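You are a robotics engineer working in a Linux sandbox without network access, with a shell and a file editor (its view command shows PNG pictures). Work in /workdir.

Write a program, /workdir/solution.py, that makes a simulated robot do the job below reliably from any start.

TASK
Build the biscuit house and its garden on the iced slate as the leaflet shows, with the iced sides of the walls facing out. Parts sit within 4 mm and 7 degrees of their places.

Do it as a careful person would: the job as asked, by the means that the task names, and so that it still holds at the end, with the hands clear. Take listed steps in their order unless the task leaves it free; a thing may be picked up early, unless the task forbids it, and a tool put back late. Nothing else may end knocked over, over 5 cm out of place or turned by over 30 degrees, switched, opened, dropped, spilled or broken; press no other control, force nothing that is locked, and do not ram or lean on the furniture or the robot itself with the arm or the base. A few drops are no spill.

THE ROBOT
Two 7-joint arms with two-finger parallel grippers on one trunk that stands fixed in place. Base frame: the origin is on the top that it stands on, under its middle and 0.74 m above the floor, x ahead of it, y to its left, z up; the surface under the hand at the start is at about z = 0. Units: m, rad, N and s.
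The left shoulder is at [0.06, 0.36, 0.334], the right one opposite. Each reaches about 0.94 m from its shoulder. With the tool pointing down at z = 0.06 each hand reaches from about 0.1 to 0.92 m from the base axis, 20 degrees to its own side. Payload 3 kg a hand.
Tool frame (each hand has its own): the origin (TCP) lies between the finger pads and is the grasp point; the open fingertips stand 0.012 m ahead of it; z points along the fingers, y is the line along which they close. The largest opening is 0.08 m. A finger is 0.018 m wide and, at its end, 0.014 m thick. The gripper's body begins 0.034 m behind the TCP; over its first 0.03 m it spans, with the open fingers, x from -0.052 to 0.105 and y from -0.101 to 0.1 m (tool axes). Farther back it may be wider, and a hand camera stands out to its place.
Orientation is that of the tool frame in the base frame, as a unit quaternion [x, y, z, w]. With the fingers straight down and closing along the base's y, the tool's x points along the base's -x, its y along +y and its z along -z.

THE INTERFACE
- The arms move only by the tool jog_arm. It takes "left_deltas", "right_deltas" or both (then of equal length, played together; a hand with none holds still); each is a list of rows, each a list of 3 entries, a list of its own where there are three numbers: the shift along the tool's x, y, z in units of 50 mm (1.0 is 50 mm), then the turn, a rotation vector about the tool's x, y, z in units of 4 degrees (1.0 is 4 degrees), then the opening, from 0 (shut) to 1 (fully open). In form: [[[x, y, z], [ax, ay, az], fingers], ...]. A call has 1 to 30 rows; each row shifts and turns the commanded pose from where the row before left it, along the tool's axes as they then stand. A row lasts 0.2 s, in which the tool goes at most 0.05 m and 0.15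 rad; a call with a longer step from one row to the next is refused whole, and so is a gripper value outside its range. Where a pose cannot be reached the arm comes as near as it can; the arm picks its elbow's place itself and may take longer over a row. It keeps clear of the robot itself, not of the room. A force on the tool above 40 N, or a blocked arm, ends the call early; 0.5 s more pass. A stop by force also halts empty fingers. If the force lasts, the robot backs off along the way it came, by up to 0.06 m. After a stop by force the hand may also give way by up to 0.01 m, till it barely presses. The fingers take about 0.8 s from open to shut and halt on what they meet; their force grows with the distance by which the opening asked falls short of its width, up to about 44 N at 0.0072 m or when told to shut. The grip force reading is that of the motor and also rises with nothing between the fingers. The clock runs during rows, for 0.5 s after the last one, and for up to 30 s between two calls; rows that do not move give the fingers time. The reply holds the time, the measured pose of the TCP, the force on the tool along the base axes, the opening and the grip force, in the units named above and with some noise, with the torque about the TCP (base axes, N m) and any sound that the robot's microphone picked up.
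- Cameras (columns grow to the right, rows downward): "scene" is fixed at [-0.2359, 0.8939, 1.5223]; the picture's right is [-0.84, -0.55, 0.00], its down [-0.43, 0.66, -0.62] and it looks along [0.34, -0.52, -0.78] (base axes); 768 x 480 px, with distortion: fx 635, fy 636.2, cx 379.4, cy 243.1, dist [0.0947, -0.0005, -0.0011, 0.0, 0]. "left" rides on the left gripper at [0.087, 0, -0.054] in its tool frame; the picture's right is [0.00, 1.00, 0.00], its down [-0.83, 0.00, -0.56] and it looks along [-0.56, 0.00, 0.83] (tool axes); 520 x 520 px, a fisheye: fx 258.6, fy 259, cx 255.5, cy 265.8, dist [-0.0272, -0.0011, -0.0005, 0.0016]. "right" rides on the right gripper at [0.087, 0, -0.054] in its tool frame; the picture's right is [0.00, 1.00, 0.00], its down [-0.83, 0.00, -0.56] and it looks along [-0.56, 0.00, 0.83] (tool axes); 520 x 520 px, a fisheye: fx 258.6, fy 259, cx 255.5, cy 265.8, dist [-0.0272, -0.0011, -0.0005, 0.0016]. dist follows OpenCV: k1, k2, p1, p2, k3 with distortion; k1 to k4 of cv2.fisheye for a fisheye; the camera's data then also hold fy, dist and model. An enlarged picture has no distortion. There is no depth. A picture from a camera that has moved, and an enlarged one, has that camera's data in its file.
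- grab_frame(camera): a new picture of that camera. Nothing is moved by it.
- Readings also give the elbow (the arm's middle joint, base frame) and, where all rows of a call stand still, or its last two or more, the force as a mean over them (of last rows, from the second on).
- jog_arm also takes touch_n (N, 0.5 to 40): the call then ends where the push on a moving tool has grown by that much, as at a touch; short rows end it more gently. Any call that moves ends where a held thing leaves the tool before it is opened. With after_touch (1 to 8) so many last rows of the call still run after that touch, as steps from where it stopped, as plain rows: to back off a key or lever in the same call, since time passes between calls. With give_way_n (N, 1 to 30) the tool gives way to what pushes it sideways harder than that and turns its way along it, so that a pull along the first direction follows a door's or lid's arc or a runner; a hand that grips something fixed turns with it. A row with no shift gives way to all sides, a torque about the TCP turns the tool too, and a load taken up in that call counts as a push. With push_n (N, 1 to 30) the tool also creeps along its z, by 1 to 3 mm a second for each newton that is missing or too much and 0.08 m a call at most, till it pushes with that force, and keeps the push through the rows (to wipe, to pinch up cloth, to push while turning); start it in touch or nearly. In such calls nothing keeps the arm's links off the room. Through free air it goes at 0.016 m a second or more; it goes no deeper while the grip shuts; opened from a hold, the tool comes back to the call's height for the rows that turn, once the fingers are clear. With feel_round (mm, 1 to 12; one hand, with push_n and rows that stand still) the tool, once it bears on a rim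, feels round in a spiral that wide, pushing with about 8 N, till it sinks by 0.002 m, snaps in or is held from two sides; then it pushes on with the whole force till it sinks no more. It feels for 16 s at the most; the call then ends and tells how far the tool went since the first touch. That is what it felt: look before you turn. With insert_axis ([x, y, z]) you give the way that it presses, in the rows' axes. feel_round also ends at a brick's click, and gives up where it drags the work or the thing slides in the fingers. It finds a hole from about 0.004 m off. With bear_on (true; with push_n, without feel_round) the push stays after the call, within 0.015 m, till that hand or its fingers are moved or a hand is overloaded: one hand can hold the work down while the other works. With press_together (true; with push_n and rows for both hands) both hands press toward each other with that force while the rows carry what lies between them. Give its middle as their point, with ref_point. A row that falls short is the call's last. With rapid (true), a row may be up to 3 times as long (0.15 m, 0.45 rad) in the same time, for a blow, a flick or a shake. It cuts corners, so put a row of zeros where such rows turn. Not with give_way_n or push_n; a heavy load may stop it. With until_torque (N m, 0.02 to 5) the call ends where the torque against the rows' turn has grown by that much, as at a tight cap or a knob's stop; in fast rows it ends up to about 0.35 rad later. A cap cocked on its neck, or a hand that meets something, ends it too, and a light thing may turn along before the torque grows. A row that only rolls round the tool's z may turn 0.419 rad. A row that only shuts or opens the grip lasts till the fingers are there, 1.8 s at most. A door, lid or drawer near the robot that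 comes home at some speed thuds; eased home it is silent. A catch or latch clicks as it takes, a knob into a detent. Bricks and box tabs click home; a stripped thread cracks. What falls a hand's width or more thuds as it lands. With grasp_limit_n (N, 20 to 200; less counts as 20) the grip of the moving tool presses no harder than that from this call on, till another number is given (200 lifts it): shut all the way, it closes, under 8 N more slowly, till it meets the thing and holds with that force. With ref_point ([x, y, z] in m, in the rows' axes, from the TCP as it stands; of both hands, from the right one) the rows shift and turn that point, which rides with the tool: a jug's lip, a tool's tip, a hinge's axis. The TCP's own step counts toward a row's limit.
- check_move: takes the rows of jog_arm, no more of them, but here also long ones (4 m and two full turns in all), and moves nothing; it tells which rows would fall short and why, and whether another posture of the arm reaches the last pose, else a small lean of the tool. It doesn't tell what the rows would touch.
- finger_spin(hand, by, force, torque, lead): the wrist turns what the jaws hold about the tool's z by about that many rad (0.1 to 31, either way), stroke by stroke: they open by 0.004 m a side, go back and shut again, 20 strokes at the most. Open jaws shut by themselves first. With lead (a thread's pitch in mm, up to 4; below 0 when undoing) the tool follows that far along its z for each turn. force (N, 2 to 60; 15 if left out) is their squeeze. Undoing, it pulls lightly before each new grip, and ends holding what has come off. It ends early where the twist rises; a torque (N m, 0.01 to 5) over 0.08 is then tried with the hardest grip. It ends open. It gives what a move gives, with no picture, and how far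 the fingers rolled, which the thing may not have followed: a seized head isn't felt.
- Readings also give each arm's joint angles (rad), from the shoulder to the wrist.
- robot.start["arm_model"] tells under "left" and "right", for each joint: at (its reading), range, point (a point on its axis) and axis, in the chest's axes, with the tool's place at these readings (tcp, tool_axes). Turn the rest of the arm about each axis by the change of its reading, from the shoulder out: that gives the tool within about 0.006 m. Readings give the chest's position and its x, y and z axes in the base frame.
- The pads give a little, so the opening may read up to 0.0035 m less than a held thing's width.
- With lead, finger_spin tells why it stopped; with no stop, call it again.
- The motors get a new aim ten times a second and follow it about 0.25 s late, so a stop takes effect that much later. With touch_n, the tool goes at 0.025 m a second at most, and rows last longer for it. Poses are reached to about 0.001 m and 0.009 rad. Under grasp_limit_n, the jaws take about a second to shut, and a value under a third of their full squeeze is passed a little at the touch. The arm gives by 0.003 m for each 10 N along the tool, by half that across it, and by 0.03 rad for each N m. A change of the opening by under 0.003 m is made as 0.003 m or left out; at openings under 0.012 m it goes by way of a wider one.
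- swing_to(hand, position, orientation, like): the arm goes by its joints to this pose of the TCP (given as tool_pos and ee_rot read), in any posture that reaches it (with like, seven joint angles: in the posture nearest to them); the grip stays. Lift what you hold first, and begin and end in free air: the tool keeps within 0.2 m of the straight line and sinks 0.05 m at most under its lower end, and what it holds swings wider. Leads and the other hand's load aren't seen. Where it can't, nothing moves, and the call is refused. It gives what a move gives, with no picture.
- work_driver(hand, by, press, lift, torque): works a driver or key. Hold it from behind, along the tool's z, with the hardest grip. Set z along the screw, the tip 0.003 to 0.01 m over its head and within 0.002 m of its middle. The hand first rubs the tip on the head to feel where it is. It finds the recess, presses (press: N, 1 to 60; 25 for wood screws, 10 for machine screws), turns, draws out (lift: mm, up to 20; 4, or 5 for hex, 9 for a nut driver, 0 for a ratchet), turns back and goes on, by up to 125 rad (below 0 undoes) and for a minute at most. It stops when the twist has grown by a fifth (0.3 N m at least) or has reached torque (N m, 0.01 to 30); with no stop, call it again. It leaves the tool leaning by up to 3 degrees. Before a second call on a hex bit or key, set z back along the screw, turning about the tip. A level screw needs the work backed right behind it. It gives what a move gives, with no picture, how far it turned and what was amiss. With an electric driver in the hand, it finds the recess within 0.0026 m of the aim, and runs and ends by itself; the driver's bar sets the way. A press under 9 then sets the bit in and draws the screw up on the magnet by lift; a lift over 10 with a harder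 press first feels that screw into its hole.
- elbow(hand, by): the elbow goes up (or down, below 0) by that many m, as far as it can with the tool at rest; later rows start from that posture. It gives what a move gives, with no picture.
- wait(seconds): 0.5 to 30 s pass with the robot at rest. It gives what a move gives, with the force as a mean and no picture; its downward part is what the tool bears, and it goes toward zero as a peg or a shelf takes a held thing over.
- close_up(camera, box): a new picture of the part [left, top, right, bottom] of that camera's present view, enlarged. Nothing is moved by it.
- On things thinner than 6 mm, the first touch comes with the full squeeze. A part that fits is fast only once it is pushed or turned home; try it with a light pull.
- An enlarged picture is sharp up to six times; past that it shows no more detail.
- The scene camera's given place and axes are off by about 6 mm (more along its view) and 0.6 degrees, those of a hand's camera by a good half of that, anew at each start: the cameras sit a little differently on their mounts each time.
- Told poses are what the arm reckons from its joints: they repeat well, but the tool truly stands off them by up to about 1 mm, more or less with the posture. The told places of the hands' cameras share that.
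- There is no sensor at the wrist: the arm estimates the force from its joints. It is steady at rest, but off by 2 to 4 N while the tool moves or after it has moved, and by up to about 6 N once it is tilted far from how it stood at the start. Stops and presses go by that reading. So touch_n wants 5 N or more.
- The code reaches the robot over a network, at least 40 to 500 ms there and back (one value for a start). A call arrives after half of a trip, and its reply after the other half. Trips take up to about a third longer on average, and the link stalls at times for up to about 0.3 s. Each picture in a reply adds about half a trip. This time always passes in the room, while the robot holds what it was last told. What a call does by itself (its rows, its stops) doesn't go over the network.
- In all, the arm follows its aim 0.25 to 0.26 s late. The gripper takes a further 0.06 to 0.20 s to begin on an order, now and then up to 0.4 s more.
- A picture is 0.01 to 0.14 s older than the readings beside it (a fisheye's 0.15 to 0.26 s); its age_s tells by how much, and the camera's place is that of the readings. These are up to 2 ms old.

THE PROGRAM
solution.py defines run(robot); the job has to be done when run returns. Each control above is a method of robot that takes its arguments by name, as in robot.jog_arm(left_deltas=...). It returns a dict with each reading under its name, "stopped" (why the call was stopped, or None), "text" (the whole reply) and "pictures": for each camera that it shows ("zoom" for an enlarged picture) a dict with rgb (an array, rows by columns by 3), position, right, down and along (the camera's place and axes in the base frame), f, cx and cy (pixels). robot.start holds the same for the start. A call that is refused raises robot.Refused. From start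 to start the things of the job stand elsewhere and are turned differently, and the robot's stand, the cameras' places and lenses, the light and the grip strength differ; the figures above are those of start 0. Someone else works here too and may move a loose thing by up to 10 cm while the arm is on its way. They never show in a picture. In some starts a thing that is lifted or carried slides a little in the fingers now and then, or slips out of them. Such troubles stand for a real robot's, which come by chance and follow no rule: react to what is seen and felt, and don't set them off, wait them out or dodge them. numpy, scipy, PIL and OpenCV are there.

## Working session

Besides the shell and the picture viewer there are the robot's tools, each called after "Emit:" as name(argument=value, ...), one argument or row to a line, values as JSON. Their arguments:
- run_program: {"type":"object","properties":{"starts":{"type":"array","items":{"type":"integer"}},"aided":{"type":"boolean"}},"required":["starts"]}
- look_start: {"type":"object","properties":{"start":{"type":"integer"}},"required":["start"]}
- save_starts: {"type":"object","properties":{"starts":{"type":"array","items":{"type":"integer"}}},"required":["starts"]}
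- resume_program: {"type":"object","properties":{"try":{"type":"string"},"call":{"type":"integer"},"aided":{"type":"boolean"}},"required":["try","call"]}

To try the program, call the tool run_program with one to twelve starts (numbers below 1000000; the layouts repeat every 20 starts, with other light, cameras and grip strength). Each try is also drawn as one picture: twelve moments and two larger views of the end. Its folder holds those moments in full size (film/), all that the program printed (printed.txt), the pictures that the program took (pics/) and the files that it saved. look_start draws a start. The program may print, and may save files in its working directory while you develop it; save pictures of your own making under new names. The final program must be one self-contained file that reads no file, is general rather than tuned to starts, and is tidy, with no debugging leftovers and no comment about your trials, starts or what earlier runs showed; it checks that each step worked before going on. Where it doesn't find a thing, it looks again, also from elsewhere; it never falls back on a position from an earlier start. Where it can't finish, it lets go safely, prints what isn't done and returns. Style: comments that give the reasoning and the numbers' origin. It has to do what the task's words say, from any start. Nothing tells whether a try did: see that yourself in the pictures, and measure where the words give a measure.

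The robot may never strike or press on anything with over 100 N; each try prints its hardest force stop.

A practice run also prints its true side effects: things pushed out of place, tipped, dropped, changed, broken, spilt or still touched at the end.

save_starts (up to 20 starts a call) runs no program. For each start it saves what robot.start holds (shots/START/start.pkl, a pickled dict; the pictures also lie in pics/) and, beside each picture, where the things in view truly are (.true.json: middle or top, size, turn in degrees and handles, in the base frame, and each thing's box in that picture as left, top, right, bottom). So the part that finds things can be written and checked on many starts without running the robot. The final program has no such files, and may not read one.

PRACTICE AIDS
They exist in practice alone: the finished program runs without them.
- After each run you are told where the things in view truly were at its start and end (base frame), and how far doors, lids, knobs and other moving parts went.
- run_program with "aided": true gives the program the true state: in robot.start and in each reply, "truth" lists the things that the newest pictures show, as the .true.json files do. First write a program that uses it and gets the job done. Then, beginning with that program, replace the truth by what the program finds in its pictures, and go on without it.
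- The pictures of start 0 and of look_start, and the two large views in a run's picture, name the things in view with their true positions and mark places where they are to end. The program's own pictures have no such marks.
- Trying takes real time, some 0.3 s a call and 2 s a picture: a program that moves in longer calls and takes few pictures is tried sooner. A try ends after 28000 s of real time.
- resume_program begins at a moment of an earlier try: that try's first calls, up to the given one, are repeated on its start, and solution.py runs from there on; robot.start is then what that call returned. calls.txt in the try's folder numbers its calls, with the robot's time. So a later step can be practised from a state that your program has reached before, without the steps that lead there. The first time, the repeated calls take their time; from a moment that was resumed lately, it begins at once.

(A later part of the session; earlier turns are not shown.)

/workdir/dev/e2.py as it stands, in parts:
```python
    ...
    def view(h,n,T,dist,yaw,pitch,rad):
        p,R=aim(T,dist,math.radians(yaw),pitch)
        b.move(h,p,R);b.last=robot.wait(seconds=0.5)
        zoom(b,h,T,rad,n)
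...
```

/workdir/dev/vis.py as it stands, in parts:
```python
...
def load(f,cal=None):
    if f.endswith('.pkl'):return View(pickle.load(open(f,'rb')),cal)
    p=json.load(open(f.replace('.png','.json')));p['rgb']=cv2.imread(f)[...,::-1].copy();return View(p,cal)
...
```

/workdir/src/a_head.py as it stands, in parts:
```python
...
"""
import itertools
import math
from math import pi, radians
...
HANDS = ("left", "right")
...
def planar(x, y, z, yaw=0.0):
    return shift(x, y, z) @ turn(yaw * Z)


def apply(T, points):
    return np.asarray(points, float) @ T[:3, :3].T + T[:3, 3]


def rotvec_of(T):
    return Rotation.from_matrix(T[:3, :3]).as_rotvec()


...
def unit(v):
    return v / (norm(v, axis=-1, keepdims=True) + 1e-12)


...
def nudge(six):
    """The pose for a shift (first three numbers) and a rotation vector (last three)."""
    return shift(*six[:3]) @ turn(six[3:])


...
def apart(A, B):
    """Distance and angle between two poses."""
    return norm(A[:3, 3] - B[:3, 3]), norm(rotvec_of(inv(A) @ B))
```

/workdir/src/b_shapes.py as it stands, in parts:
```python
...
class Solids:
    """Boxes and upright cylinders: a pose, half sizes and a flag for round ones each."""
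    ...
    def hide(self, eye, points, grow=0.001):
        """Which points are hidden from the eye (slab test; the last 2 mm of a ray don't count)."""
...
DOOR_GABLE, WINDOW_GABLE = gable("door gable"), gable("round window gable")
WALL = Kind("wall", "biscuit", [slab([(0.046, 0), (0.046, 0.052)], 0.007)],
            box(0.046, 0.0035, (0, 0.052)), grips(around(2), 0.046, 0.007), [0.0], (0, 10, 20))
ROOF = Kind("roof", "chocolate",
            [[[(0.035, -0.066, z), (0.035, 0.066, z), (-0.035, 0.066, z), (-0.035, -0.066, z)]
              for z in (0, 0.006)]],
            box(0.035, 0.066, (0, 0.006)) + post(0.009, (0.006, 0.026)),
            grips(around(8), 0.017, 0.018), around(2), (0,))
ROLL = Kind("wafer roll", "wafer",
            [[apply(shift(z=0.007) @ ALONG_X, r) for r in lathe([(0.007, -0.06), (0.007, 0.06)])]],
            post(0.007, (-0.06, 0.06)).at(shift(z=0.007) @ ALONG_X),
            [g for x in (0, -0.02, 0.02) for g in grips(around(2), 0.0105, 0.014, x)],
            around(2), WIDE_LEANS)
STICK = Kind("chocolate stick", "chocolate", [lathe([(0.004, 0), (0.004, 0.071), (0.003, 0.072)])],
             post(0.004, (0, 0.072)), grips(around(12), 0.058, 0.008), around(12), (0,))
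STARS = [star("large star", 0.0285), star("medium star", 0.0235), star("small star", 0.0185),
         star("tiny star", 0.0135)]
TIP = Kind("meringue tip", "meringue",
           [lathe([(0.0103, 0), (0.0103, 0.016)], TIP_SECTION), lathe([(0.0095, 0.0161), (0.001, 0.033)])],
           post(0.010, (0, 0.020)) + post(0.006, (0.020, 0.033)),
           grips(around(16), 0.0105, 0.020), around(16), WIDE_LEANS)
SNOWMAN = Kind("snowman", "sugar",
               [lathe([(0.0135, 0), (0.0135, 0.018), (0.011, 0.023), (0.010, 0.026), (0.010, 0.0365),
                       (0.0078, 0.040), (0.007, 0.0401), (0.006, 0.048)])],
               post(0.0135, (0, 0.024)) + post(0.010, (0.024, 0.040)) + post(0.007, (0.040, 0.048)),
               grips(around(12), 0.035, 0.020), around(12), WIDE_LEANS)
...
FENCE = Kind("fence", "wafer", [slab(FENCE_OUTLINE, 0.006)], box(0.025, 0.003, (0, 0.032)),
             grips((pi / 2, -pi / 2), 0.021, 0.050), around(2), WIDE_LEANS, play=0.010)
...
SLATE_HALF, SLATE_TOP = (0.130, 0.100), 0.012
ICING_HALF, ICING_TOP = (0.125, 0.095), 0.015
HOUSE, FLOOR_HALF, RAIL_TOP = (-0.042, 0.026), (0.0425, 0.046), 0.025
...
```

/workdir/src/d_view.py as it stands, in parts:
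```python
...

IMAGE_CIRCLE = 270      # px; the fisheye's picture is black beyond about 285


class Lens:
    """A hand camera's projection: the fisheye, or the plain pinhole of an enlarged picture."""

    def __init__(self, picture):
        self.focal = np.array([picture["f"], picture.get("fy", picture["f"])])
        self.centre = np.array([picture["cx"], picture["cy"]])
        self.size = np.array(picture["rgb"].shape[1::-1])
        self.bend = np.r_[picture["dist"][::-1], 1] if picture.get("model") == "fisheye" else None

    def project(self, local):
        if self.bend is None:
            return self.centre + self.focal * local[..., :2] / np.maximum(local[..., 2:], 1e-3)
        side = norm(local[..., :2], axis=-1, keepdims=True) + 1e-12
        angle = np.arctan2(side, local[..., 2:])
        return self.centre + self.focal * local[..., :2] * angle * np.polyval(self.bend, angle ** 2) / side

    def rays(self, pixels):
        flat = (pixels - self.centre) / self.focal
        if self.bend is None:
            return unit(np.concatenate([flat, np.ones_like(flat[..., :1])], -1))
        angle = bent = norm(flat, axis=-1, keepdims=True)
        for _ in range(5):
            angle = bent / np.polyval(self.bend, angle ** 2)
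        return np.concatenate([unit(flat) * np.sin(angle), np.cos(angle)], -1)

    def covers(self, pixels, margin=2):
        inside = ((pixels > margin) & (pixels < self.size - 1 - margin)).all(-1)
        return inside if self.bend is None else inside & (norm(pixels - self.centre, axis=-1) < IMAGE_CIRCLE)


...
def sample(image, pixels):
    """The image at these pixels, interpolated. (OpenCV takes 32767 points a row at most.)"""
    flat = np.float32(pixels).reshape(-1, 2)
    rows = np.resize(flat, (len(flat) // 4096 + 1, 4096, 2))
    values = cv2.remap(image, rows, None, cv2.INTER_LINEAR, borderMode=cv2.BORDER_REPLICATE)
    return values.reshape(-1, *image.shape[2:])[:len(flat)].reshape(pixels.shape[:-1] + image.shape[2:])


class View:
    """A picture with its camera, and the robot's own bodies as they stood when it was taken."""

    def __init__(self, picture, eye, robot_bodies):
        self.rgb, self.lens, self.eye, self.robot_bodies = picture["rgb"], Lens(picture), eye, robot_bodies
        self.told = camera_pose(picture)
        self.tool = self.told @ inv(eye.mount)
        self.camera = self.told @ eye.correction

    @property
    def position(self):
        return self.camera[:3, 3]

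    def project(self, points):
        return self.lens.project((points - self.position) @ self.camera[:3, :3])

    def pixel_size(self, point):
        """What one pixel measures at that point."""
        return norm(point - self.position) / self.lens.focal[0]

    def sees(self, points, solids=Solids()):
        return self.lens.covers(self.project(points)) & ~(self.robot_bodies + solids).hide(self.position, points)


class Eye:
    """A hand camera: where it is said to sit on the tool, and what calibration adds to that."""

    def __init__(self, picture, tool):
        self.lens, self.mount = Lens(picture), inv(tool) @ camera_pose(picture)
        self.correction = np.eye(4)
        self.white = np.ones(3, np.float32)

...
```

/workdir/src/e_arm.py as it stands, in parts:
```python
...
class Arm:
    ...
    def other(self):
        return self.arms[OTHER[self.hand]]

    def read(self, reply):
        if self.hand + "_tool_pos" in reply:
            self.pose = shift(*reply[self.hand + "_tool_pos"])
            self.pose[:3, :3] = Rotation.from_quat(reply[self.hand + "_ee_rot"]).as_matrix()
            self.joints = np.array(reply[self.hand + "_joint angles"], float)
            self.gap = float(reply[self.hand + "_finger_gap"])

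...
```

```bash
cd /workdir && cat > dev/lib.py <<'EOF'
import glob,pickle,json,os,sys,time,types
import numpy as np
np.set_printoptions(precision=4,suppress=True,linewidth=170)
for _f in sorted(glob.glob('/workdir/src/*.py')): exec(compile(open(_f).read(),_f,'exec'),globals())
def start_of(n): return pickle.load(open(f'/workdir/shots/{n%20}/start.pkl','rb'))
def truth(n):
    al={}
    for f in glob.glob(f'/workdir/shots/{n%20}/pics/*.true.json'):
        for x in json.load(open(f))['things']: al[(x['name'],tuple(x['centre']))]=x
    return list(al.values())
def thaw(d,eye):
    v=View.__new__(View);v.__dict__.update(d);l=Lens.__new__(Lens);l.__dict__.update(d['lens']);v.lens=l
    b=Solids();b.__dict__.update(d['robot_bodies']);v.robot_bodies=b;v.eye=eye;return v
def load_survey(d):
    eyes={};out=[]
    for h,t,v in pickle.load(open(d+'/views.pkl','rb')):
        if h not in eyes:
            e=Eye.__new__(Eye);e.mount=inv(v['tool'])@v['told'];e.correction=np.eye(4);e.white=np.ones(3,np.float32);eyes[h]=e
        w=thaw(v,eyes[h]);w.tag=t;w.hand=h;out.append(w)
    return out,eyes
SURVEYS=sorted(glob.glob('/workdir/runs/009_start*')+glob.glob('/workdir/runs/010_start*'))
def num(d): return int(d.split('start')[-1].split('_')[0].split('/')[0])
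def save(ims,cols=None,f='/workdir/pics/m.png'):
    ims=[np.uint8(np.clip(i,0,255)) for i in ims];ims=[np.dstack([i]*3) if i.ndim==2 else i for i in ims]
    cols=cols or len(ims);h=max(i.shape[0] for i in ims);w=max(i.shape[1] for i in ims)
    m=np.zeros((h*((len(ims)+cols-1)//cols),w*cols,3),np.uint8)
    for k,i in enumerate(ims):m[k//cols*h:k//cols*h+i.shape[0],k%cols*w:k%cols*w+i.shape[1]]=i
    cv2.imwrite(f,m[...,::-1])
def six(T): return np.r_[T[:3,3]*1000,np.degrees(rotvec_of(T))].round(2)
EOF
cat > src/f_slate.py <<'EOF'

# ---------------------------------------------------------------- fitting models to edges

def profiles(view, image, points, tangents, outward, reach):
    """The image across each edge point, from inside to outside, averaged a little along the edge.
    Gives the points' pixels, their normals, the offsets along those, and the values there."""
    pixels = view.project(points)
    along = unit(view.project(points + 1e-4 * tangents) - pixels)
    normals = along[:, ::-1] * [1, -1]
    normals *= np.sign(((view.project(points + 1e-4 * outward) - pixels) * normals).sum(1))[:, None]
    offsets = np.arange(-math.ceil(reach) - 3, math.ceil(reach) + 3.1, 0.5)
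    spots = (pixels[:, None, None] + offsets[:, None, None] * normals[:, None, None]
             + np.arange(-2, 3)[:, None] * along[:, None, None])
    return pixels, normals, offsets, sample(image, spots).mean(2)


def peaks(strength, offsets, reach, weight=1.0):
    """In each row the best peak (near ones preferred): its offset and its weighted strength."""
    middle = strength[:, 1:-1]
    is_peak = (middle >= strength[:, :-2]) & (middle > strength[:, 2:]) & (np.abs(offsets[1:-1]) <= reach)
    rated = is_peak * middle * (weight * np.exp(-0.5 * (offsets / reach) ** 2))[..., 1:-1]
    rows, best = np.arange(len(rated)), rated.argmax(1)
    a, b, c = (strength[rows, best + i] for i in range(3))
    return offsets[best + 1] + 0.25 * np.clip((a - c) / np.minimum(a - 2 * b + c, -1e-9), -1, 1), rated[rows, best]


def slope(values):
    """The rise over 1.5 px along each profile."""
    kernel = np.float32([[-1, -2, -2, 0, 2, 2, 1]]) / 5
    return cv2.filter2D(values, -1, kernel, borderType=cv2.BORDER_REPLICATE)


class Matches:
    """Edge points of a model (in its own frame) and where one view shows them."""

    def __init__(self, view, pose, points, pixels, normals, reach):
        self.view, self.points, self.pixels, self.normals = view, points, pixels, normals
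        size = norm(apply(pose, points) - view.position, axis=1) / view.lens.focal[0]
        # An edge is good to 0.3 px and the models to 0.15 mm; wide searches are trusted less.
        self.spread = np.sqrt(0.3 ** 2 + (0.00015 / size) ** 2 + (reach / 6) ** 2)

    def misses(self, pose):
        """How far off the model is at this pose, in units of the expected spread."""
        return ((self.view.project(apply(pose, self.points)) - self.pixels) * self.normals).sum(1) / self.spread


def softened(misses):
    """Residuals whose squares add up to Cauchy's loss, so that wrong matches count little.
    Neighbouring edge points err together: about four of them are worth one measurement."""
    return 0.5 * np.sign(misses) * np.sqrt(np.log1p(misses ** 2))


def solve(residuals, spreads):
    """The numbers that make the residuals least, each held near zero by its expected spread."""
    return spreads * least_squares(lambda u: np.r_[residuals(u * spreads), u], np.zeros(len(spreads)),
                                   method="lm", xtol=1e-3, ftol=1e-4, max_nfev=25 * len(spreads)).x


# ---------------------------------------------------------------- the slate and the cameras' calibration

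CELL = 0.003
BENCH = np.stack(np.meshgrid(np.arange(0.05, 0.62, CELL), np.arange(-0.64, 0.66, CELL), [0.0],
                             indexing="ij"), -1)[:, :, 0]      # where the hands can work on the table


def from_above(view, image, height):
    """An image of the view laid on the bench at this height, and where that holds."""
    pixels = view.project(BENCH + height * Z)
    return sample(image, pixels), view.lens.covers(pixels) & (sample(view.open_pixels, pixels) > 0.5)


def within(x, y, half, grow=0.0, middle=(0, 0)):
    return (np.abs(x - middle[0]) < half[0] + grow) & (np.abs(y - middle[1]) < half[1] + grow)


def best_match(image, pattern, turns):
    """The score, x, y and turn at which a pattern of weights fits an image of the bench best."""
    half = 62
    u, v = np.mgrid[-half:half + 1, -half:half + 1] * CELL
    padded = cv2.copyMakeBorder(np.float32(image), half, half, half, half, cv2.BORDER_CONSTANT)
    found = []
    for yaw in turns:
        c, s = math.cos(yaw), math.sin(yaw)
        scores = cv2.matchTemplate(padded, np.float32(pattern(c * u + s * v, c * v - s * u)), cv2.TM_CCORR)
        found.append((scores.max(), *BENCH[np.unravel_index(scores.argmax(), scores.shape)][:2], yaw))
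    return max(found)


def slate_pattern(x, y):
    """White icing, a darker band round it, and the house's dark groove, which tells the ends apart."""
    groove = within(x, y, FLOOR_HALF, 0.007, HOUSE) & ~within(x, y, FLOOR_HALF, 0.001, HOUSE)
    icing = within(x, y, ICING_HALF) & ~groove
    band = within(x, y, ICING_HALF, 0.012) & ~within(x, y, ICING_HALF)
    return icing / icing.sum() - 0.7 * band / band.sum() - 0.3 * groove / groove.sum()


def spot_slate(view):
    """The slate's rough pose. Blue light sets the icing off from all the wood."""
    blue, seen = from_above(view, np.float32(view.rgb[..., 2]), ICING_TOP)
    blue = np.where(seen, blue / np.percentile(blue[seen], 95), 0.7)
    _, x, y, yaw = best_match(np.minimum(blue, 1) - 0.7, slate_pattern, np.radians(np.arange(0, 360, 3)))
    return planar(x, y, 0, yaw)


def slate_edges(eye):
    """The outlines of icing and slate as seen from a point in the slate's frame: a side that faces
    it ends at its foot, the others at their top. Gives points, tangents, outward and the sign of
    the step in brightness."""
    rows = []
    for half, foot, top, step in ((ICING_HALF, SLATE_TOP, ICING_TOP, -1), (SLATE_HALF, 0, SLATE_TOP, 1)):
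        for outward in (X, Y, -X, -Y):
            tangent = np.cross(Z, outward)
            distance, length = np.abs(outward[:2]) @ half, np.abs(tangent[:2]) @ half
            middle = distance * outward + (foot if eye @ outward > distance else top) * Z
            rows += [np.r_[middle + s * tangent, tangent, outward, step]
                     for s in np.arange(0.005 - length, length - 0.004, 0.005)]
    return np.split(np.array(rows), [3, 6, 9], 1)


def match_slate(view, slate, reach, solids):
    """Looks for the slate's edges within `reach` (m) of where they should be."""
    points, tangents, outward, step = slate_edges(apply(inv(slate), view.position))
    R = slate[:3, :3].T
    reach = max(2.0, reach / view.pixel_size(slate[:3, 3] + 0.1 * Z * (view.position[2] > 0.3)))
    pixels, normals, offsets, values = profiles(view, view.rgb.mean(2, dtype=np.float32), apply(slate, points),
                                                tangents @ R, outward @ R, reach)
    offset, strength = peaks(slope(values) * step, offsets, reach)
    seen = view.sees(apply(slate, points), solids)
    good = seen & (strength > 5)
    matches = Matches(view, slate, points[good], (pixels + offset[:, None] * normals)[good], normals[good], reach)
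    matches.expected = seen.sum()
    return matches


def agreement(matches, pose):
    """The share of the edge points in sight that the pictures show where this pose puts them."""
    hits = sum((np.abs(m.misses(pose)) < 2.5).sum() for m in matches)
    return hits / max(sum(m.expected for m in matches), 12)


def fit_slate(view, slate, solids=Solids(), reach=0.003):
    """The slate's pose as this one view shows it, and how well it agrees. Height and tilt give a
    little, since each posture of the arm has its own error of up to 1 mm."""
    spreads = np.array([0.02, 0.02, 0.001, radians(0.15), radians(0.15), radians(5)])
    pose = slate
    for width in (reach, reach / 2, 0.001, 0.0006):
        matches = match_slate(view, pose, width, solids)
        pose = slate @ nudge(solve(lambda six: softened(matches.misses(slate @ nudge(six))), spreads))
    return pose, agreement([matches], pose)


def calibrate(eye, views, slate):
    """Finds the camera's true place on the hand, at which all views agree on the slate's pose;
    gives that pose. The robot's data allow for about 3.5 mm and 0.35 degrees."""
    seen_as = [inv(v.camera) @ fit_slate(v, slate, reach=0.009)[0] for v in views]
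    matches = [match_slate(v, v.camera @ pose, 0.0006, Solids()) for v, pose in zip(views, seen_as)]
    spreads = np.array([0.003] * 3 + [radians(0.3)] * 3 + [0.02, 0.02, 0.0003, 1e-6, 1e-6, radians(5)])

    def residuals(numbers):
        eye.correction = nudge(numbers[:6])
        return np.concatenate([softened(m.misses(slate @ nudge(numbers[6:])) / widen) for m in matches])

    for widen in (8, 1.5):
        numbers = solve(residuals, spreads)
    eye.correction = nudge(numbers[:6])
    return slate @ nudge(numbers[6:])
EOF
python3 - <<'EOF'
p='/workdir/src/d_view.py';s=open(p).read()
s=s.replace('''        self.camera = self.told @ eye.correction

    @property
    def position(self):
        return self.camera[:3, 3]

    def project(self, points):
        return self.lens.project((points - self.position) @ self.camera[:3, :3])
''','''
    @property
    def camera(self):
        return self.told @ self.eye.correction

    @property
    def position(self):
        return self.camera[:3, 3]

    @functools.cached_property
    def open_pixels(self):
        """1 where the picture shows the room, 0 where the robot is in the way."""
        coarse = np.stack(np.meshgrid(*(np.arange(2.5, n, 6) for n in self.lens.size)), -1)
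        rays = self.lens.rays(coarse.reshape(-1, 2)) @ self.camera[:3, :3].T
        ends = self.position + rays * np.minimum(1, self.position[2] / np.maximum(-rays[:, 2:], 1e-3))
        hidden = self.robot_bodies.hide(self.position, ends, 0.002).reshape(coarse.shape[:2])
        return np.float32(np.kron(~hidden, np.ones((6, 6))))

    def project(self, points):
        camera = self.camera
        return self.lens.project((points - camera[:3, 3]) @ camera[:3, :3])
''')
open(p,'w').write(s)
p='/workdir/src/a_head.py';s=open(p).read()
s=s.replace("import itertools\n","import functools\nimport itertools\n");open(p,'w').write(s)
EOF
cat > dev/t10.py <<'EOF'
from lib import *
for d in SURVEYS:
    vs,eyes=load_survey(d);t=[x for x in truth(num(d)) if x['name']=='iced slate'][0]
    print(d[-11:],t['centre'],t['yaw'])
    for h in HANDS:
        mine=[v for v in vs if v.hand==h];t0=time.time()
        s=spot_slate(mine[0]);t1=time.time()
        s2=calibrate(eyes[h],[v for v in mine if v.tag in('mid','calz')],s)
        print(' ',h,six(s)[[0,1,5]],six(s2),'cal',six(eyes[h].correction),round(t1-t0,1),round(time.time()-t1,1))
        if len(sys.argv)>1 and d in SURVEYS[:2]:
          for v in mine:
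            if v.tag[0]=='b' and v.tag[-1]=='z':continue
            p,a=fit_slate(v,s2);print('      ',v.tag,six(inv(s2)@p),round(a,2))
EOF
cd dev && python3 t10.py 1
```

```text
/009_start0 [0.339, -0.046, 0.014] -84.0
  left [341. -49. -84.] [338.35 -45.31  -0.05   0.     0.   -83.77] cal [-1.46 -0.2  -5.33  0.13  0.44 -0.37] 0.7 0.6
       mid [ 0.1  -0.32  0.06  0.02 -0.02  0.02] 1.0
       cal [-1.25 -0.09 -0.23 -0.04  0.05  0.03] 0.88
       calz [-0.    0.15  0.12  0.01  0.02  0.03] 0.84
       cal [ 0.25 -0.64 -0.06  0.03 -0.   -0.09] 1.0
       calz [ 0.17 -0.04 -0.02  0.07  0.11  0.  ] 0.88
       cal [ 0.45  0.21  0.08  0.04  0.03 -0.05] 1.0
       calz [-0.14 -0.01  0.03  0.02  0.   -0.01] 0.91
       b0 [ 1.95  3.48 -0.48  0.01  0.05  0.04] 0.94
       b1 [ 1.81  3.36  0.55 -0.01  0.04  0.03] 0.89
       b2 [ 1.33  4.27  0.57 -0.01  0.03 -0.31] 0.85
       b3 [ 0.71  4.97 -0.79  0.01  0.19 -0.03] 0.86
  right [335. -46. -84.] [338.45 -45.28   0.     0.     0.   -83.75] cal [-0.5  -0.52 -0.31 -0.67  0.21 -0.84] 0.7 0.5
       mid [ 0.2  -0.44 -0.36  0.03  0.02 -0.03] 1.0
       cal [-0.18  0.68  0.58  0.02  0.08 -0.16] 0.98
       calz [-0.07  0.04  0.29 -0.01  0.01 -0.06] 0.82
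       cal [ 0.72  0.08 -0.08  0.05  0.03  0.07] 1.0
       calz [-0.   -0.02  0.01  0.03  0.04  0.02] 0.93
       cal [ 0.09 -0.59 -0.04  0.03 -0.04  0.04] 1.0
       calz [ 0.08  0.03 -0.06  0.07  0.05  0.02] 0.83
       b0 [-0.2  -3.14  0.06  0.01 -0.06 -0.07] 0.88
       b1 [-0.43 -2.69 -0.06  0.01  0.    0.02] 0.9
       b2 [-2.55 -3.23  0.37 -0.02 -0.1  -0.08] 0.85
       b3 [-0.06 -3.89  1.12  0.03 -0.08 -0.03] 0.88
009_start11 [0.282, -0.049, 0.014] 145.0
  left [281. -52. 144.] [281.12 -48.57   0.    -0.     0.   145.36] cal [-3.26 -0.92 -0.21 -0.18  0.78 -0.01] 0.6 0.6
       mid [ 0.4   0.64  0.01 -0.    0.03 -0.02] 1.0
       cal [ 0.61 -0.45  0.6   0.08  0.02  0.05] 0.99
       calz [0.07 0.01 0.25 0.06 0.08 0.05] 0.98
       cal [ 0.47  0.4   0.04 -0.02  0.09 -0.1 ] 1.0
       calz [ 0.05 -0.1  -0.13 -0.1   0.09 -0.01] 1.0
       cal [-0.53  0.45  0.06 -0.07 -0.05 -0.12] 0.99
       calz [-0.11 -0.02 -0.33 -0.01 -0.15 -0.02] 0.98
       b0 [-2.56  0.77 -1.82 -0.03 -0.16  0.04] 0.86
       b1 [-1.9   0.27  0.03 -0.   -0.01  0.13] 1.0
       b2 [-1.23  2.47  1.23  0.16 -0.01 -0.22] 0.82
       b3 [-1.04  1.34  0.35 -0.01  0.03 -0.36] 0.71
  right [284. -49. 144.] [281.7  -49.44   0.02   0.    -0.   145.29] cal [ 3.34 -0.5   2.2   0.13 -0.45 -0.15] 0.4 0.4
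       mid [-0.04  0.3  -0.17 -0.02 -0.01 -0.06] 1.0
       cal [-0.51 -0.65  0.05  0.02 -0.09 -0.18] 1.0
       calz [ 0.02 -0.07  0.    0.07 -0.11 -0.06] 0.95
       cal [-0.45  0.5   0.08 -0.02 -0.03  0.  ] 1.0
       calz [ 0.02  0.02  0.16  0.01 -0.04  0.04] 0.99
       cal [ 0.54  0.49 -0.17 -0.01  0.07  0.04] 1.0
       calz [-0.02 -0.02 -0.1  -0.05  0.04  0.01] 0.99
       b0 [ 0.57  0.19  0.93 -0.04  0.03 -0.2 ] 0.83
       b1 [ 1.35  0.36 -0.08  0.    0.01 -0.01] 0.97
       b2 [ 1.61 -1.74 -1.14  0.05  0.11 -0.13] 0.79
       b3 [ 1.78 -0.87  0.32  0.02 -0.01 -0.24] 0.8
010_start13 [0.292, 0.06, 0.014] 1.0
  left [296.  56.   3.] [292.43  59.64  -0.     0.    -0.     1.19] cal [ 2.18 -2.7  -1.65  0.2  -0.26  0.33] 0.4 0.4
  right [290.  59.   0.] [292.6   59.77   0.     0.    -0.     1.38] cal [ 0.02 -0.58 -0.31 -0.35  0.09  0.2 ] 0.4 0.4
010_start19 [0.336, 0.063, 0.014] 9.0
  left [338.  65.   9.] [336.19  62.94  -0.06   0.    -0.     8.3 ] cal [-4.2   2.77 -4.87  0.04  0.09  0.31] 0.4 0.4
  right [338.  62.   9.] [336.6   62.95   0.01   0.    -0.     8.54] cal [ 0.68 -0.79  1.21 -0.    0.39 -0.02] 0.4 0.4
010_start34 [0.329, 0.071, 0.014] -11.0
  left [323.  68. -12.] [328.53  70.83  -0.01   0.    -0.   -11.95] cal [ 3.21  1.99 -0.7  -0.29  0.02  0.32] 0.6 0.4
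  right [329.  68. -12.] [329.02  70.54  -0.05   0.    -0.   -11.62] cal [ 3.26  2.53 -3.89  0.06 -0.21  0.19] 0.4 0.4
010_start57 [0.281, -0.042, 0.014] -168.0
  left [ 278.  -43. -168.] [ 281.64  -41.38   -0.01    0.     -0.   -167.27] cal [ 3.1   2.04 -0.09  0.06  0.48 -0.89] 0.6 0.6
  right [ 284.  -40. -168.] [ 282.07  -41.52   -0.03    0.      0.   -168.43] cal [-1.87 -1.42 -5.01 -0.09 -0.02  0.11] 0.6 0.5
010_start62 [0.279, -0.038, 0.014] 95.0
  left [281. -37.  93.] [279.26 -36.86  -0.01   0.    -0.    94.88] cal [-2.01  0.02 -1.05  0.01 -0.02 -0.32] 0.6 0.5
  right [281. -40.  96.] [280.06 -36.45  -0.05   0.    -0.    94.22] cal [ 1.67  0.6  -5.53 -0.29  0.14  0.47] 0.6 0.5
010_start83 [0.344, 0.045, 0.014] -92.0
  left [341.  41. -93.] [343.88  44.96  -0.02   0.    -0.   -92.95] cal [ 2.01 -0.77 -1.48 -0.23  0.03  0.82] 0.6 0.4
  right [347.  44. -93.] [344.32  44.94  -0.04   0.    -0.   -92.26] cal [ 1.48 -0.07 -3.53 -0.03  0.16  0.16] 0.4 0.4
```

```bash
cd /workdir/dev && cat > t11.py <<'EOF'
from lib import *
for d in SURVEYS:
    vs,eyes=load_survey(d)
    for h in HANDS:
        mine=[v for v in vs if v.hand==h]
        s=spot_slate(mine[0]);s2=calibrate(eyes[h],[v for v in mine if v.tag in('mid','calz')],s)
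        out=[]
        for i,v in enumerate(mine):
            if v.tag=='cal':
                z=mine[i+1];p,a=fit_slate(z,s2);m=match_slate(v,p,0.002,Solids());c0=v.lens.centre.copy();f0=v.lens.focal.copy()
                def r(x):
                    v.lens.centre=c0+x[:2];v.lens.focal=f0*(1+x[2]/100);return softened(m.misses(p))
                out.append(np.r_[solve(r,np.array([3,3,3.])),z.lens.focal[0]])
        print(d[-11:],h,*[o.round(2) for o in out])
EOF
python3 t11.py
```

```text
/009_start0 left [ -0.74  -0.53  -0.03 553.3 ] [ -0.38  -0.19   0.04 553.3 ] [ -0.39  -0.1    0.04 554.6 ]
/009_start0 right [ -0.45  -0.     0.12 551.5 ] [ -0.45  -0.21   0.01 550.6 ] [ -0.4   -0.17   0.04 545.8 ]
009_start11 left [ -0.43  -0.08   0.15 554.6 ] [ -0.4   -0.12   0.09 552.4 ] [ -0.36  -0.08   0.15 551.5 ]
009_start11 right [ -0.51  -0.17   0.05 552.4 ] [ -0.4   -0.24   0.01 552.4 ] [ -0.46  -0.23   0.02 548.8 ]
010_start13 left [ -0.17  -0.15   0.04 555.4 ] [ -0.27  -0.11   0.07 548.8 ] [ -0.56  -0.14   0.09 548.8 ]
010_start13 right [  0.16   0.53  -0.09 547.9 ] [ -0.51  -0.14   0.05 546.8 ] [ -0.22  -0.08   0.04 548.8 ]
010_start19 left [ -0.53  -0.21   0.05 551.5 ] [ -0.31  -0.15   0.02 547.6 ] [ -0.57  -0.11   0.1  552.4 ]
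010_start19 right [ -0.35  -0.19   0.04 548.8 ] [ -0.47  -0.22   0.03 551.5 ] [ -0.24  -0.2    0.04 548.8 ]
010_start34 left [ -0.49  -0.06   0.23 552.4 ] [ -0.39   0.01   0.18 544.9 ] [ -0.45  -0.05   0.22 549.7 ]
010_start34 right [ -0.39   0.15   0.32 551.5 ] [ -0.38   0.12   0.3  553.6 ] [ -0.34   0.03   0.24 546.8 ]
010_start57 left [ -0.1   -0.1    0.33 547.6 ] [ -0.37   0.07   0.27 549.4 ] [ -0.51  -0.01   0.23 552.4 ]
010_start57 right [ -0.49   0.02   0.21 546.8 ] [ -0.41  -0.06   0.12 548.8 ] [ -0.38  -0.08   0.12 547.9 ]
010_start62 left [ -0.53  -0.21   0.08 553.3 ] [ -0.38  -0.15   0.09 548.5 ] [ -0.3   -0.08   0.13 547.6 ]
010_start62 right [ -0.39  -0.15   0.11 552.4 ] [ -0.37  -0.02   0.16 547.9 ] [ -0.38  -0.19   0.13 547.9 ]
010_start83 left [ -0.42  -0.06   0.1  552.4 ] [ -0.42  -0.11   0.07 548.5 ] [ -0.28  -0.07   0.29 547.6 ]
010_start83 right [ -0.46  -0.11   0.13 547.6 ] [ -0.56  -0.22   0.06 551.5 ] [ -0.38  -0.11   0.07 547.6 ]
```

```bash
cd /workdir && python3 - <<'EOF'
p='/workdir/src/d_view.py';s=open(p).read()
s=s.replace('''        self.bend = np.r_[picture["dist"][::-1], 1] if picture.get("model") == "fisheye" else None
''','''        self.bend = None
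        if picture.get("model") == "fisheye":
            self.bend = np.r_[picture["dist"][::-1], 1]
            self.centre += FISHEYE_OFFSET
''').replace('''IMAGE_CIRCLE = 270      # px; the fisheye's picture is black beyond about 285
''','''IMAGE_CIRCLE = 270      # px; the fisheye's picture is black beyond about 285
FISHEYE_OFFSET = (-0.4, -0.13)      # px; by this much it differs from its own enlargements
''');open(p,'w').write(s)
p='/workdir/dev/lib.py';s=open(p).read()
s=s.replace("w=thaw(v,eyes[h]);","w=thaw(v,eyes[h]);w.lens.centre=w.lens.centre+(0 if w.lens.bend is None else np.array(FISHEYE_OFFSET));");open(p,'w').write(s)
p='/workdir/src/f_slate.py';s=open(p).read()
s=s.replace('''    seen_as = [inv(v.camera) @ fit_slate(v, slate, reach=0.009)[0] for v in views]
    matches = [match_slate(v, v.camera @ pose, 0.0006, Solids()) for v, pose in zip(views, seen_as)]
    spreads = np.array([0.003] * 3 + [radians(0.3)] * 3 + [0.02, 0.02, 0.0003, 1e-6, 1e-6, radians(5)])

    def residuals(numbers):
        eye.correction = nudge(numbers[:6])
        return np.concatenate([softened(m.misses(slate @ nudge(numbers[6:])) / widen) for m in matches])

    for widen in (8, 1.5):
        numbers = solve(residuals, spreads)
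    eye.correction = nudge(numbers[:6])
    return slate @ nudge(numbers[6:])
''','''    spreads = np.array([0.003] * 3 + [radians(0.4)] * 3 + [0.02, 0.02, 0.0003, 1e-6, 1e-6, radians(5)])

    def residuals(numbers):
        eye.correction = nudge(numbers[:6])
        return np.concatenate([softened(m.misses(slate @ nudge(numbers[6:])) / 2) for m in matches])

    pose = slate
    for reach in (0.012, 0.007, 0.004, 0.002, 0.0015):
        matches = [match_slate(view, pose, reach, Solids()) for view in views]
        numbers = solve(residuals, spreads)
        eye.correction, pose = nudge(numbers[:6]), slate @ nudge(numbers[6:])
    return pose
''').replace('''    reach = max(2.0, reach / view.pixel_size(slate[:3, 3] + 0.1 * Z * (view.position[2] > 0.3)))''','''    reach = max(1.5, reach / view.pixel_size(slate[:3, 3]))''');open(p,'w').write(s)
EOF
cd dev && sed -i "s/v.tag in('mid','calz')/v.tag in('mid','calz','b0','b1','b3')/" t10.py && python3 t10.py 1
```

```text
/009_start0 [0.339, -0.046, 0.014] -84.0
  left [341. -49. -84.] [338.41 -45.45  -0.05   0.     0.   -84.44] cal [ 0.04 -1.19 -5.39 -0.03 -0.01  0.16] 0.6 1.0
       mid [-0.11 -0.24 -0.02  0.02 -0.02  0.04] 1.0
       cal [-0.76  0.07 -0.35 -0.08  0.04  0.03] 0.87
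       calz [-0.06  0.07 -0.12 -0.03  0.03  0.01] 0.84
       cal [-0.06 -0.11 -0.19  0.04 -0.03 -0.07] 1.0
       calz [ 0.11 -0.02 -0.24  0.06  0.04 -0.02] 0.88
       cal [-0.31 -0.02 -0.05  0.07  0.04 -0.05] 1.0
       calz [-0.37  0.02 -0.17  0.08 -0.   -0.04] 0.91
       b0 [ 0.92  0.14 -0.57  0.04  0.07  0.02] 0.94
       b1 [ 0.76 -0.58 -0.02  0.    0.03  0.02] 0.89
       b2 [ 1.59 -1.11  0.6  -0.02  0.02 -0.25] 0.86
       b3 [ 0.47  0.44 -0.2   0.    0.12 -0.02] 0.81
  right [335. -46. -84.] [338.45 -45.24  -0.    -0.    -0.   -84.42] cal [ 1.2   0.52  0.13 -0.49 -0.29 -0.35] 0.6 0.9
       mid [-0.04 -1.04 -0.33  0.02  0.01 -0.  ] 1.0
       cal [-0.01  0.11  0.53  0.03  0.07 -0.15] 0.98
       calz [-0.09  0.02  0.22  0.04 -0.   -0.07] 0.82
       cal [ 0.23  0.01 -0.12  0.05  0.    0.1 ] 1.0
       calz [ 0.06  0.07 -0.06  0.03 -0.04  0.02] 0.93
       cal [ 0.01 -0.02 -0.07  0.02 -0.03  0.05] 1.0
       calz [ 0.18  0.06 -0.13  0.02  0.06  0.01] 0.83
       b0 [-0.25 -0.14 -0.25 -0.03 -0.05 -0.07] 0.87
       b1 [-0.05  0.13  0.32  0.01  0.01  0.03] 0.89
       b2 [-0.87  0.39  0.83 -0.   -0.08 -0.02] 0.82
       b3 [-0.19 -0.26  0.34  0.02 -0.17  0.04] 0.88
009_start11 [0.282, -0.049, 0.014] 145.0
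  left [281. -52. 144.] [281.11 -48.57   0.     0.    -0.   145.15] cal [-1.77 -0.13  0.09 -0.04  0.5   0.05] 0.5 0.9
       mid [0.6  0.18 0.23 0.01 0.01 0.02] 0.99
       cal [ 0.1  -0.23  0.63  0.04  0.    0.1 ] 0.99
       calz [ 0.05  0.03  0.17 -0.02  0.    0.05] 0.98
       cal [ 0.25 -0.15  0.08 -0.01  0.05 -0.07] 1.0
       calz [ 0.05 -0.13 -0.17 -0.05 -0.01 -0.01] 1.0
       cal [-0.02  0.19  0.1  -0.03 -0.03 -0.08] 0.99
       calz [-0.12 -0.06 -0.39  0.06 -0.07 -0.02] 0.98
       b0 [-1.54  0.64 -1.8  -0.04 -0.16  0.09] 0.85
       b1 [-0.25  0.93  0.05 -0.   -0.01  0.1 ] 1.0
       b2 [-0.28  3.29  0.91  0.1   0.01 -0.21] 0.82
       b3 [-0.44  1.45 -0.03 -0.02 -0.03 -0.24] 0.68
  right [284. -49. 144.] [281.67 -49.35   0.03  -0.     0.   145.2 ] cal [ 5.05 -0.01  2.62  0.24 -0.73 -0.2 ] 0.6 0.9
       mid [ 0.19  0.13 -0.17 -0.    0.02 -0.05] 1.0
       cal [-0.26 -0.14 -0.11 -0.01 -0.05 -0.16] 1.0
       calz [-0.05 -0.03 -0.2  -0.01  0.02 -0.07] 0.95
       cal [-0.11  0.22 -0.06  0.03  0.01  0.04] 1.0
       calz [-0.1   0.03 -0.02  0.12  0.07  0.02] 0.98
       cal [ 0.13  0.09 -0.28  0.01  0.03  0.06] 1.0
       calz [-0.11  0.04 -0.29  0.03 -0.1  -0.  ] 0.99
       b0 [ 0.5  -0.78  0.21  0.02  0.04 -0.19] 0.83
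       b1 [ 0.5   0.06  0.05  0.01 -0.01  0.02] 0.97
       b2 [ 1.24 -1.59 -0.54  0.    0.09 -0.07] 0.76
       b3 [ 1.74 -0.45  0.02  0.05  0.03 -0.1 ] 0.78
010_start13 [0.292, 0.06, 0.014] 1.0
  left [296.  56.   3.] [292.44  59.65   0.01   0.    -0.     1.33] cal [ 2.79 -2.58 -1.45  0.24 -0.3   0.15] 0.4 0.6
  right [290.  59.   0.] [292.62  59.83   0.    -0.    -0.     1.4 ] cal [ 1.65 -0.28  0.07 -0.27 -0.14  0.06] 0.4 0.6
010_start19 [0.336, 0.063, 0.014] 9.0
  left [338.  65.   9.] [336.16  62.91  -0.06   0.     0.     8.52] cal [-3.35  3.41 -4.54  0.15  0.05  0.03] 0.4 0.6
  right [338.  62.   9.] [336.62  63.01   0.01  -0.    -0.     8.56] cal [ 2.3  -0.52  1.56  0.06  0.17 -0.17] 0.4 0.6
010_start34 [0.329, 0.071, 0.014] -11.0
  left [323.  68. -12.] [328.49  70.84  -0.01   0.    -0.   -11.39] cal [ 2.56  2.   -0.52 -0.26  0.32 -0.15] 0.4 0.7
  right [329.  68. -12.] [329.05  70.58  -0.04  -0.    -0.   -11.39] cal [ 4.31  2.08 -3.8   0.   -0.27 -0.12] 0.4 0.6
010_start57 [0.281, -0.042, 0.014] -168.0
  left [ 278.  -43. -168.] [ 281.67  -41.36   -0.01    0.      0.   -168.03] cal [ 3.08  1.64 -0.07  0.01  0.2  -0.17] 0.4 0.6
  right [ 284.  -37. -168.] [ 282.06  -41.51   -0.04    0.     -0.   -168.22] cal [-1.12 -0.95 -4.67  0.01 -0.05 -0.17] 0.4 0.7
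010_start62 [0.279, -0.038, 0.014] 95.0
  left [281. -34.  96.] [279.3  -36.91  -0.01   0.    -0.    94.69] cal [-0.44  0.63 -0.78  0.11 -0.31 -0.29] 0.4 0.7
  right [281. -40.  96.] [280.06 -36.53  -0.05   0.    -0.    94.57] cal [ 2.01  1.23 -5.36 -0.18  0.21  0.13] 0.5 0.7
010_start83 [0.344, 0.045, 0.014] -92.0
  left [341.  41. -93.] [343.81  44.85  -0.     0.    -0.   -92.54] cal [ 2.85 -1.01 -1.67 -0.28  0.04  0.38] 0.4 0.7
  right [347.  44. -93.] [344.36  44.96  -0.03  -0.    -0.   -92.34] cal [ 2.3   1.17 -3.03  0.17 -0.    0.19] 0.4 0.6
```

```bash
cd /workdir/dev && cat >> lib.py <<'EOF'
KINDS={'door gable':DOOR_GABLE,'round window gable':WINDOW_GABLE,'biscuit wall':WALL,'biscuit roof':ROOF,'wafer roll':ROLL,'chocolate stick':STICK,'large star biscuit':STARS[0],'medium star biscuit':STARS[1],'small star biscuit':STARS[2],'tiny star biscuit':STARS[3],'meringue tip':TIP,'sugar snowman':SNOWMAN,'biscuit fence':FENCE}
def true_parts(n):
    out=[]
    for x in truth(n):
        if x['name'] in KINDS:
            k=KINDS[x['name']];y=radians(x['yaw']+(90 if k is ROLL else 0));z=x['centre'][2]-x['size'][2]/2
            out.append((k,planar(*x['centre'][:2],z,y),x))
    return out
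def calibrated(d):
    f=d+'/cal.pkl';vs,eyes=load_survey(d)
    if not os.path.exists(f):
        r={}
        for h in HANDS:
            mine=[v for v in vs if v.hand==h]
            s=calibrate(eyes[h],[v for v in mine if v.tag in('mid','calz','b0','b1','b3')],spot_slate(mine[0]));r[h]=(eyes[h].correction,s)
        pickle.dump(r,open(f,'wb'))
    r=pickle.load(open(f,'rb'))
    for h in HANDS:
        eyes[h].correction=r[h][0];g=np.array([(x,y,ICING_TOP) for x in np.arange(.03,.06,.004) for y in np.arange(-.03,.08,.004)])
        eyes[h].white=np.median([np.median(sample(np.float32(v.rgb),v.project(apply(r[h][1],g))),0) for v in vs if v.hand==h and v.tag=='calz'],0)
    return vs,eyes,r['left'][1]
def mask(v,k,T):
    m=np.zeros(v.rgb.shape[:2],np.uint8)
    for f in k.mesh.faces: cv2.fillPoly(m,[np.int32(v.project(apply(T,f))*8)],1,shift=3)
    return m
EOF
cat > t12.py <<'EOF'
from lib import *
import collections
S=collections.defaultdict(list)
for d in SURVEYS:
    vs,eyes,slate=calibrated(d);P=true_parts(num(d))
    g=np.array([(x,y,ICING_TOP) for x in np.arange(.03,.06,.004) for y in np.arange(-.03,.08,.004)])
    for h in HANDS: print(d[-11:],h,eyes[h].white.round(),[int(np.median(sample(np.float32(v.rgb),v.project(apply(slate,g)))[:,1])) for v in vs if v.hand==h and v.sees(apply(slate,g)).all()])
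    for h in HANDS:
      acc=collections.defaultdict(list)
      for v in vs:
        if v.hand!=h or not(v.tag[0]=='b' and v.tag[-1]=='z'):continue
        im=np.log((cv2.GaussianBlur(np.float32(v.rgb),(0,0),1)+2)/v.eye.white);c=np.dstack([im[...,0]-im[...,1],im[...,1]-im[...,2],im[...,1]])
        allm=0
        for k,T,x in P:
            if not v.lens.covers(v.project(T[:3,3])):continue
            m=mask(v,k,T);allm=allm|m
            if x['tilt']>11:continue
            m=cv2.erode(m,np.ones((5,5)))&(v.open_pixels[:520,:520]>0)
            acc[k.colour+(' stick' if k is STICK else ' roll' if k is ROLL else '')].append(c[m>0])
        allm=cv2.dilate(allm,np.ones((7,7)))
        dg=[T for k,T,x in P if k is DOOR_GABLE][0];st=[T for k,T,x in P if k is STICK][0]
        for name,o,xr,yr in(('board',dg[:3,3]-[.395,.302,0],(.24,.49),(.135,.365)),('board',st[:3,3]-[.46,-.445,0],(.24,.49),(-.465,-.235)),('table',dg[:3,3]-[.395,.302,0.01],(.16,.20),(.1,.45)),('table',st[:3,3]-[.46,-.445,0.01],(.2,.5),(-.55,-.51))):
            G=np.array([(x,y,0) for x in np.arange(*xr,.004) for y in np.arange(*yr,.004)])+o;px=v.project(G);ok=v.sees(G)&(sample(allm,px)==0)
            acc[name].append(sample(c,px)[ok])
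      for k,a in acc.items():
        a=np.concatenate(a)
        if len(a)>30:S[k].append(np.percentile(a,[15,50,85],axis=0).T.ravel())
for k,a in S.items():
    a=np.array(a);print('%-16s'%k,'mean',a.mean(0).round(2),' med range',a[:,[1,4,7]].min(0).round(2),a[:,[1,4,7]].max(0).round(2))
    if k in('board','wafer','table','biscuit','meringue'):print('      ',a[:,1].round(2),'\n      ',a[:,4].round(2))
EOF
python3 t12.py
```

```text
/009_start0 left [206. 191. 169.] [203, 225, 191, 217, 191, 209, 165, 191, 204]
/009_start0 right [147. 134. 117.] [137, 129, 133, 144, 124, 143, 133, 137, 128, 135, 138]
009_start11 left [238. 214. 187.] [237, 246, 209, 233, 214, 225, 219, 244]
009_start11 right [197. 183. 164.] [200, 215, 182, 197, 184, 208, 181, 190, 186]
010_start13 left [166. 152. 133.] [169, 191, 152, 199, 152, 181, 160, 179, 187, 195, 194]
010_start13 right [205. 193. 172.] [203, 227, 199, 210, 193, 210, 189, 191, 198, 200]
010_start19 left [155. 146. 127.] [155, 165, 148, 159, 144, 161, 145, 169, 181, 188, 164]
010_start19 right [206. 189. 165.] [187, 196, 194, 196, 189, 192, 160, 198, 192, 173]
010_start34 left [255. 254. 227.] [254, 254, 254, 254, 253, 254, 254, 254, 254, 254, 254]
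010_start34 right [188. 176. 153.] [183, 214, 166, 189, 175, 199, 176, 182, 195, 184]
010_start57 left [211. 200. 183.] [219, 252, 189, 254, 199, 254, 214, 225]
010_start57 right [184. 172. 155.] [182, 181, 172, 184, 177, 189, 169, 192, 194, 176]
010_start62 left [218. 202. 176.] [216, 223, 199, 221, 202, 219, 212, 214]
010_start62 right [201. 182. 156.] [204, 195, 174, 206, 189, 189, 182, 180, 198]
010_start83 left [237. 216. 191.] [248, 253, 206, 244, 216, 237, 216, 248, 254, 245]
010_start83 right [181. 193. 186.] [199, 227, 193, 203, 192, 211, 193, 217, 212, 192]
biscuit          mean [ 0.33  0.44  0.47  0.29  0.48  0.54 -1.12 -0.82 -0.66]  med range [ 0.42  0.46 -0.99] [ 0.51  0.5  -0.64]
       [0.43 0.43 0.43 0.43 0.51 0.42 0.42 0.42] 
       [0.49 0.5  0.5  0.48 0.48 0.48 0.48 0.46]
wafer            mean [ 0.18  0.22  0.27  0.41  0.46  0.51 -0.8  -0.42 -0.26]  med range [ 0.21  0.44 -0.69] [ 0.25  0.47 -0.25]
       [0.22 0.22 0.21 0.23 0.25 0.24 0.21 0.22] 
       [0.45 0.45 0.47 0.45 0.47 0.47 0.44 0.44]
wafer roll       mean [ 0.16  0.2   0.23  0.41  0.45  0.5  -0.46 -0.3  -0.2 ]  med range [ 0.18  0.44 -0.5 ] [ 0.21  0.47 -0.13]
sugar            mean [ 0.04  0.13  0.3   0.02  0.07  0.14 -1.18 -0.54 -0.2 ]  med range [ 0.09  0.06 -0.7 ] [ 0.2   0.09 -0.4 ]
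board            mean [ 0.12  0.16  0.2   0.25  0.28  0.32 -0.73 -0.42 -0.27]  med range [ 0.13  0.27 -0.72] [ 0.26  0.31 -0.29]
       [0.18 0.14 0.18 0.13 0.17 0.13 0.18 0.14 0.26 0.13 0.18 0.14 0.18 0.13 0.17 0.13] 
       [0.29 0.29 0.29 0.27 0.29 0.27 0.29 0.27 0.31 0.28 0.29 0.28 0.29 0.28 0.28 0.27]
table            mean [ 0.21  0.23  0.25  0.29  0.32  0.35 -0.6  -0.49 -0.4 ]  med range [ 0.2   0.28 -0.66] [ 0.29  0.36 -0.23]
       [0.22 0.25 0.21 0.24 0.21 0.24 0.22 0.25 0.29 0.24 0.21 0.24 0.21 0.24 0.2  0.24] 
       [0.3  0.36 0.3  0.34 0.3  0.34 0.3  0.36 0.32 0.36 0.28 0.34 0.3  0.34 0.29 0.34]
chocolate        mean [ 0.11  0.28  0.33  0.02  0.14  0.18 -1.41 -1.28 -0.79]  med range [ 0.26  0.12 -1.4 ] [ 0.31  0.17 -1.19]
chocolate stick  mean [ 0.26  0.33  0.37  0.17  0.23  0.31 -1.66 -1.47 -1.27]  med range [ 0.31  0.19 -1.59] [ 0.36  0.26 -1.31]
green            mean [-0.25 -0.23 -0.2   0.63  0.67  0.7  -0.68 -0.52 -0.45]  med range [-0.23  0.65 -0.63] [-0.22  0.71 -0.47]
meringue         mean [ 0.08  0.09  0.13  0.42  0.51  0.57 -0.47 -0.23 -0.09]  med range [ 0.09  0.49 -0.25] [ 0.1   0.53 -0.22]
       [0.1  0.09] 
       [0.53 0.49]
```

```bash
cd /workdir && python3 - <<'EOF'
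p='/workdir/src/d_view.py';s=open(p).read()
s=s.replace('''

class Lens:''','''
# Colours with the icing taken as white: log(R/G), log(G/B) and log(G), then the spread of each.
# They were measured on the parts and the bench under several lights, and hardly differ between those.
COLOURS = {"biscuit": ((0.44, 0.49, -0.8), (0.06, 0.08, 0.5)),
           "wafer": ((0.22, 0.47, -0.4), (0.05, 0.05, 0.4)),
           "chocolate": ((0.31, 0.18, -1.4), (0.07, 0.08, 0.35)),
           "green": ((-0.22, 0.67, -0.7), (0.08, 0.16, 0.6)),
           "meringue": ((0.08, 0.53, -0.4), (0.04, 0.09, 0.5)),
           "sugar": ((0.02, 0.04, -0.3), (0.07, 0.06, 0.45)),
           "red": ((1.0, -0.02, -1.2), (0.3, 0.12, 0.6)),
           "board": ((0.155, 0.28, -0.5), (0.035, 0.04, 0.5)),
           "table": ((0.24, 0.33, -0.6), (0.035, 0.045, 0.5))}


class Lens:''')
s=s.replace('''    def project(self, points):
        camera''','''    @functools.cached_property
    def tints(self):
        """The three numbers of COLOURS for each pixel."""
        r, g, b = cv2.split(np.log((cv2.GaussianBlur(np.float32(self.rgb), (0, 0), 0.7) + 2) / self.eye.white))
        return cv2.merge([r - g, g - b, g])

    @functools.cached_property
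    def colour_odds(self):
        """For each colour, how likely each pixel is to be of it rather than of any other."""
        density = {name: np.exp(-0.5 * (((self.tints - np.float32(mean)) / np.float32(spread)) ** 2).sum(2))
                   / np.float32(np.prod(spread)) for name, (mean, spread) in COLOURS.items()}
        total = sum(density.values()) + 15      # the rest: a colour that is none of these
        return {name: np.uint8(255 * d / total) for name, d in density.items()}

    def likeness(self, *colours):
        return sum(np.float32(self.colour_odds[name]) for name in colours) / 255

    def project(self, points):
        camera''')
open(p,'w').write(s)
p='/workdir/src/f_slate.py';s=open(p).read()
s+='''

def white_of(views, slate):
    """The icing's colour. Where the picture is burnt out, its shaded parts still give the hue."""
    spots = apply(slate, np.stack(np.meshgrid(np.linspace(-0.12, 0.12, 120), np.linspace(-0.09, 0.09, 90),
                                              [ICING_TOP]), -1).reshape(-1, 3))
    colours = np.concatenate([sample(np.float32(v.rgb), v.project(spots[v.sees(spots)])) for v in views])
    level = np.median(colours[:, 1])
    unburnt = colours[(colours.max(1) < 245) & (colours[:, 1] > 0.6 * level)]
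    return np.float32(level * np.median(unburnt / unburnt[:, 1:2], 0))
'''
open(p,'w').write(s)
p='/workdir/dev/lib.py';s=open(p).read()
s=s.replace("eyes[h].white=np.median([np.median(sample(np.float32(v.rgb),v.project(apply(r[h][1],g))),0) for v in vs if v.hand==h and v.tag=='calz'],0)","eyes[h].white=white_of([v for v in vs if v.hand==h and v.tag=='calz'],r[h][1])")
s+='''
PAL={'biscuit':(200,80,0),'wafer':(255,255,0),'chocolate':(120,0,200),'green':(0,220,0),'meringue':(0,255,255),'sugar':(255,255,255),'red':(255,0,0),'board':(110,110,110),'table':(60,60,60)}
def classes(v): return sum(v.likeness(k)[...,None]*np.float32(c) for k,c in PAL.items())
'''
open(p,'w').write(s)
EOF
cd dev && cat > t13.py <<'EOF'
from lib import *
ims=[]
for d,sel in((SURVEYS[4],[('left','b0z'),('left','b1z'),('right','b1z')]),(SURVEYS[1],[('left','b3z'),('right','b3z'),('right','b2')])):
    vs,eyes,slate=calibrated(d);print([e.white for e in eyes.values()])
    w=[[v for v in vs if (v.hand,v.tag)==s][0] for s in sel]
    ims+=[v.rgb[::-1,::-1] for v in w]+[classes(v)[::-1,::-1] for v in w]
save([cv2.resize(np.float32(i),(400,400),interpolation=cv2.INTER_AREA) for i in ims],3)
EOF
python3 t13.py
```

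```text
[array([282.3965, 253.8633, 214.7774], dtype=float32), array([178.3765, 166.4375, 144.5026], dtype=float32)]
[array([222.8387, 200.314 , 173.7023], dtype=float32), array([188.5045, 175.    , 155.9548], dtype=float32)]
```

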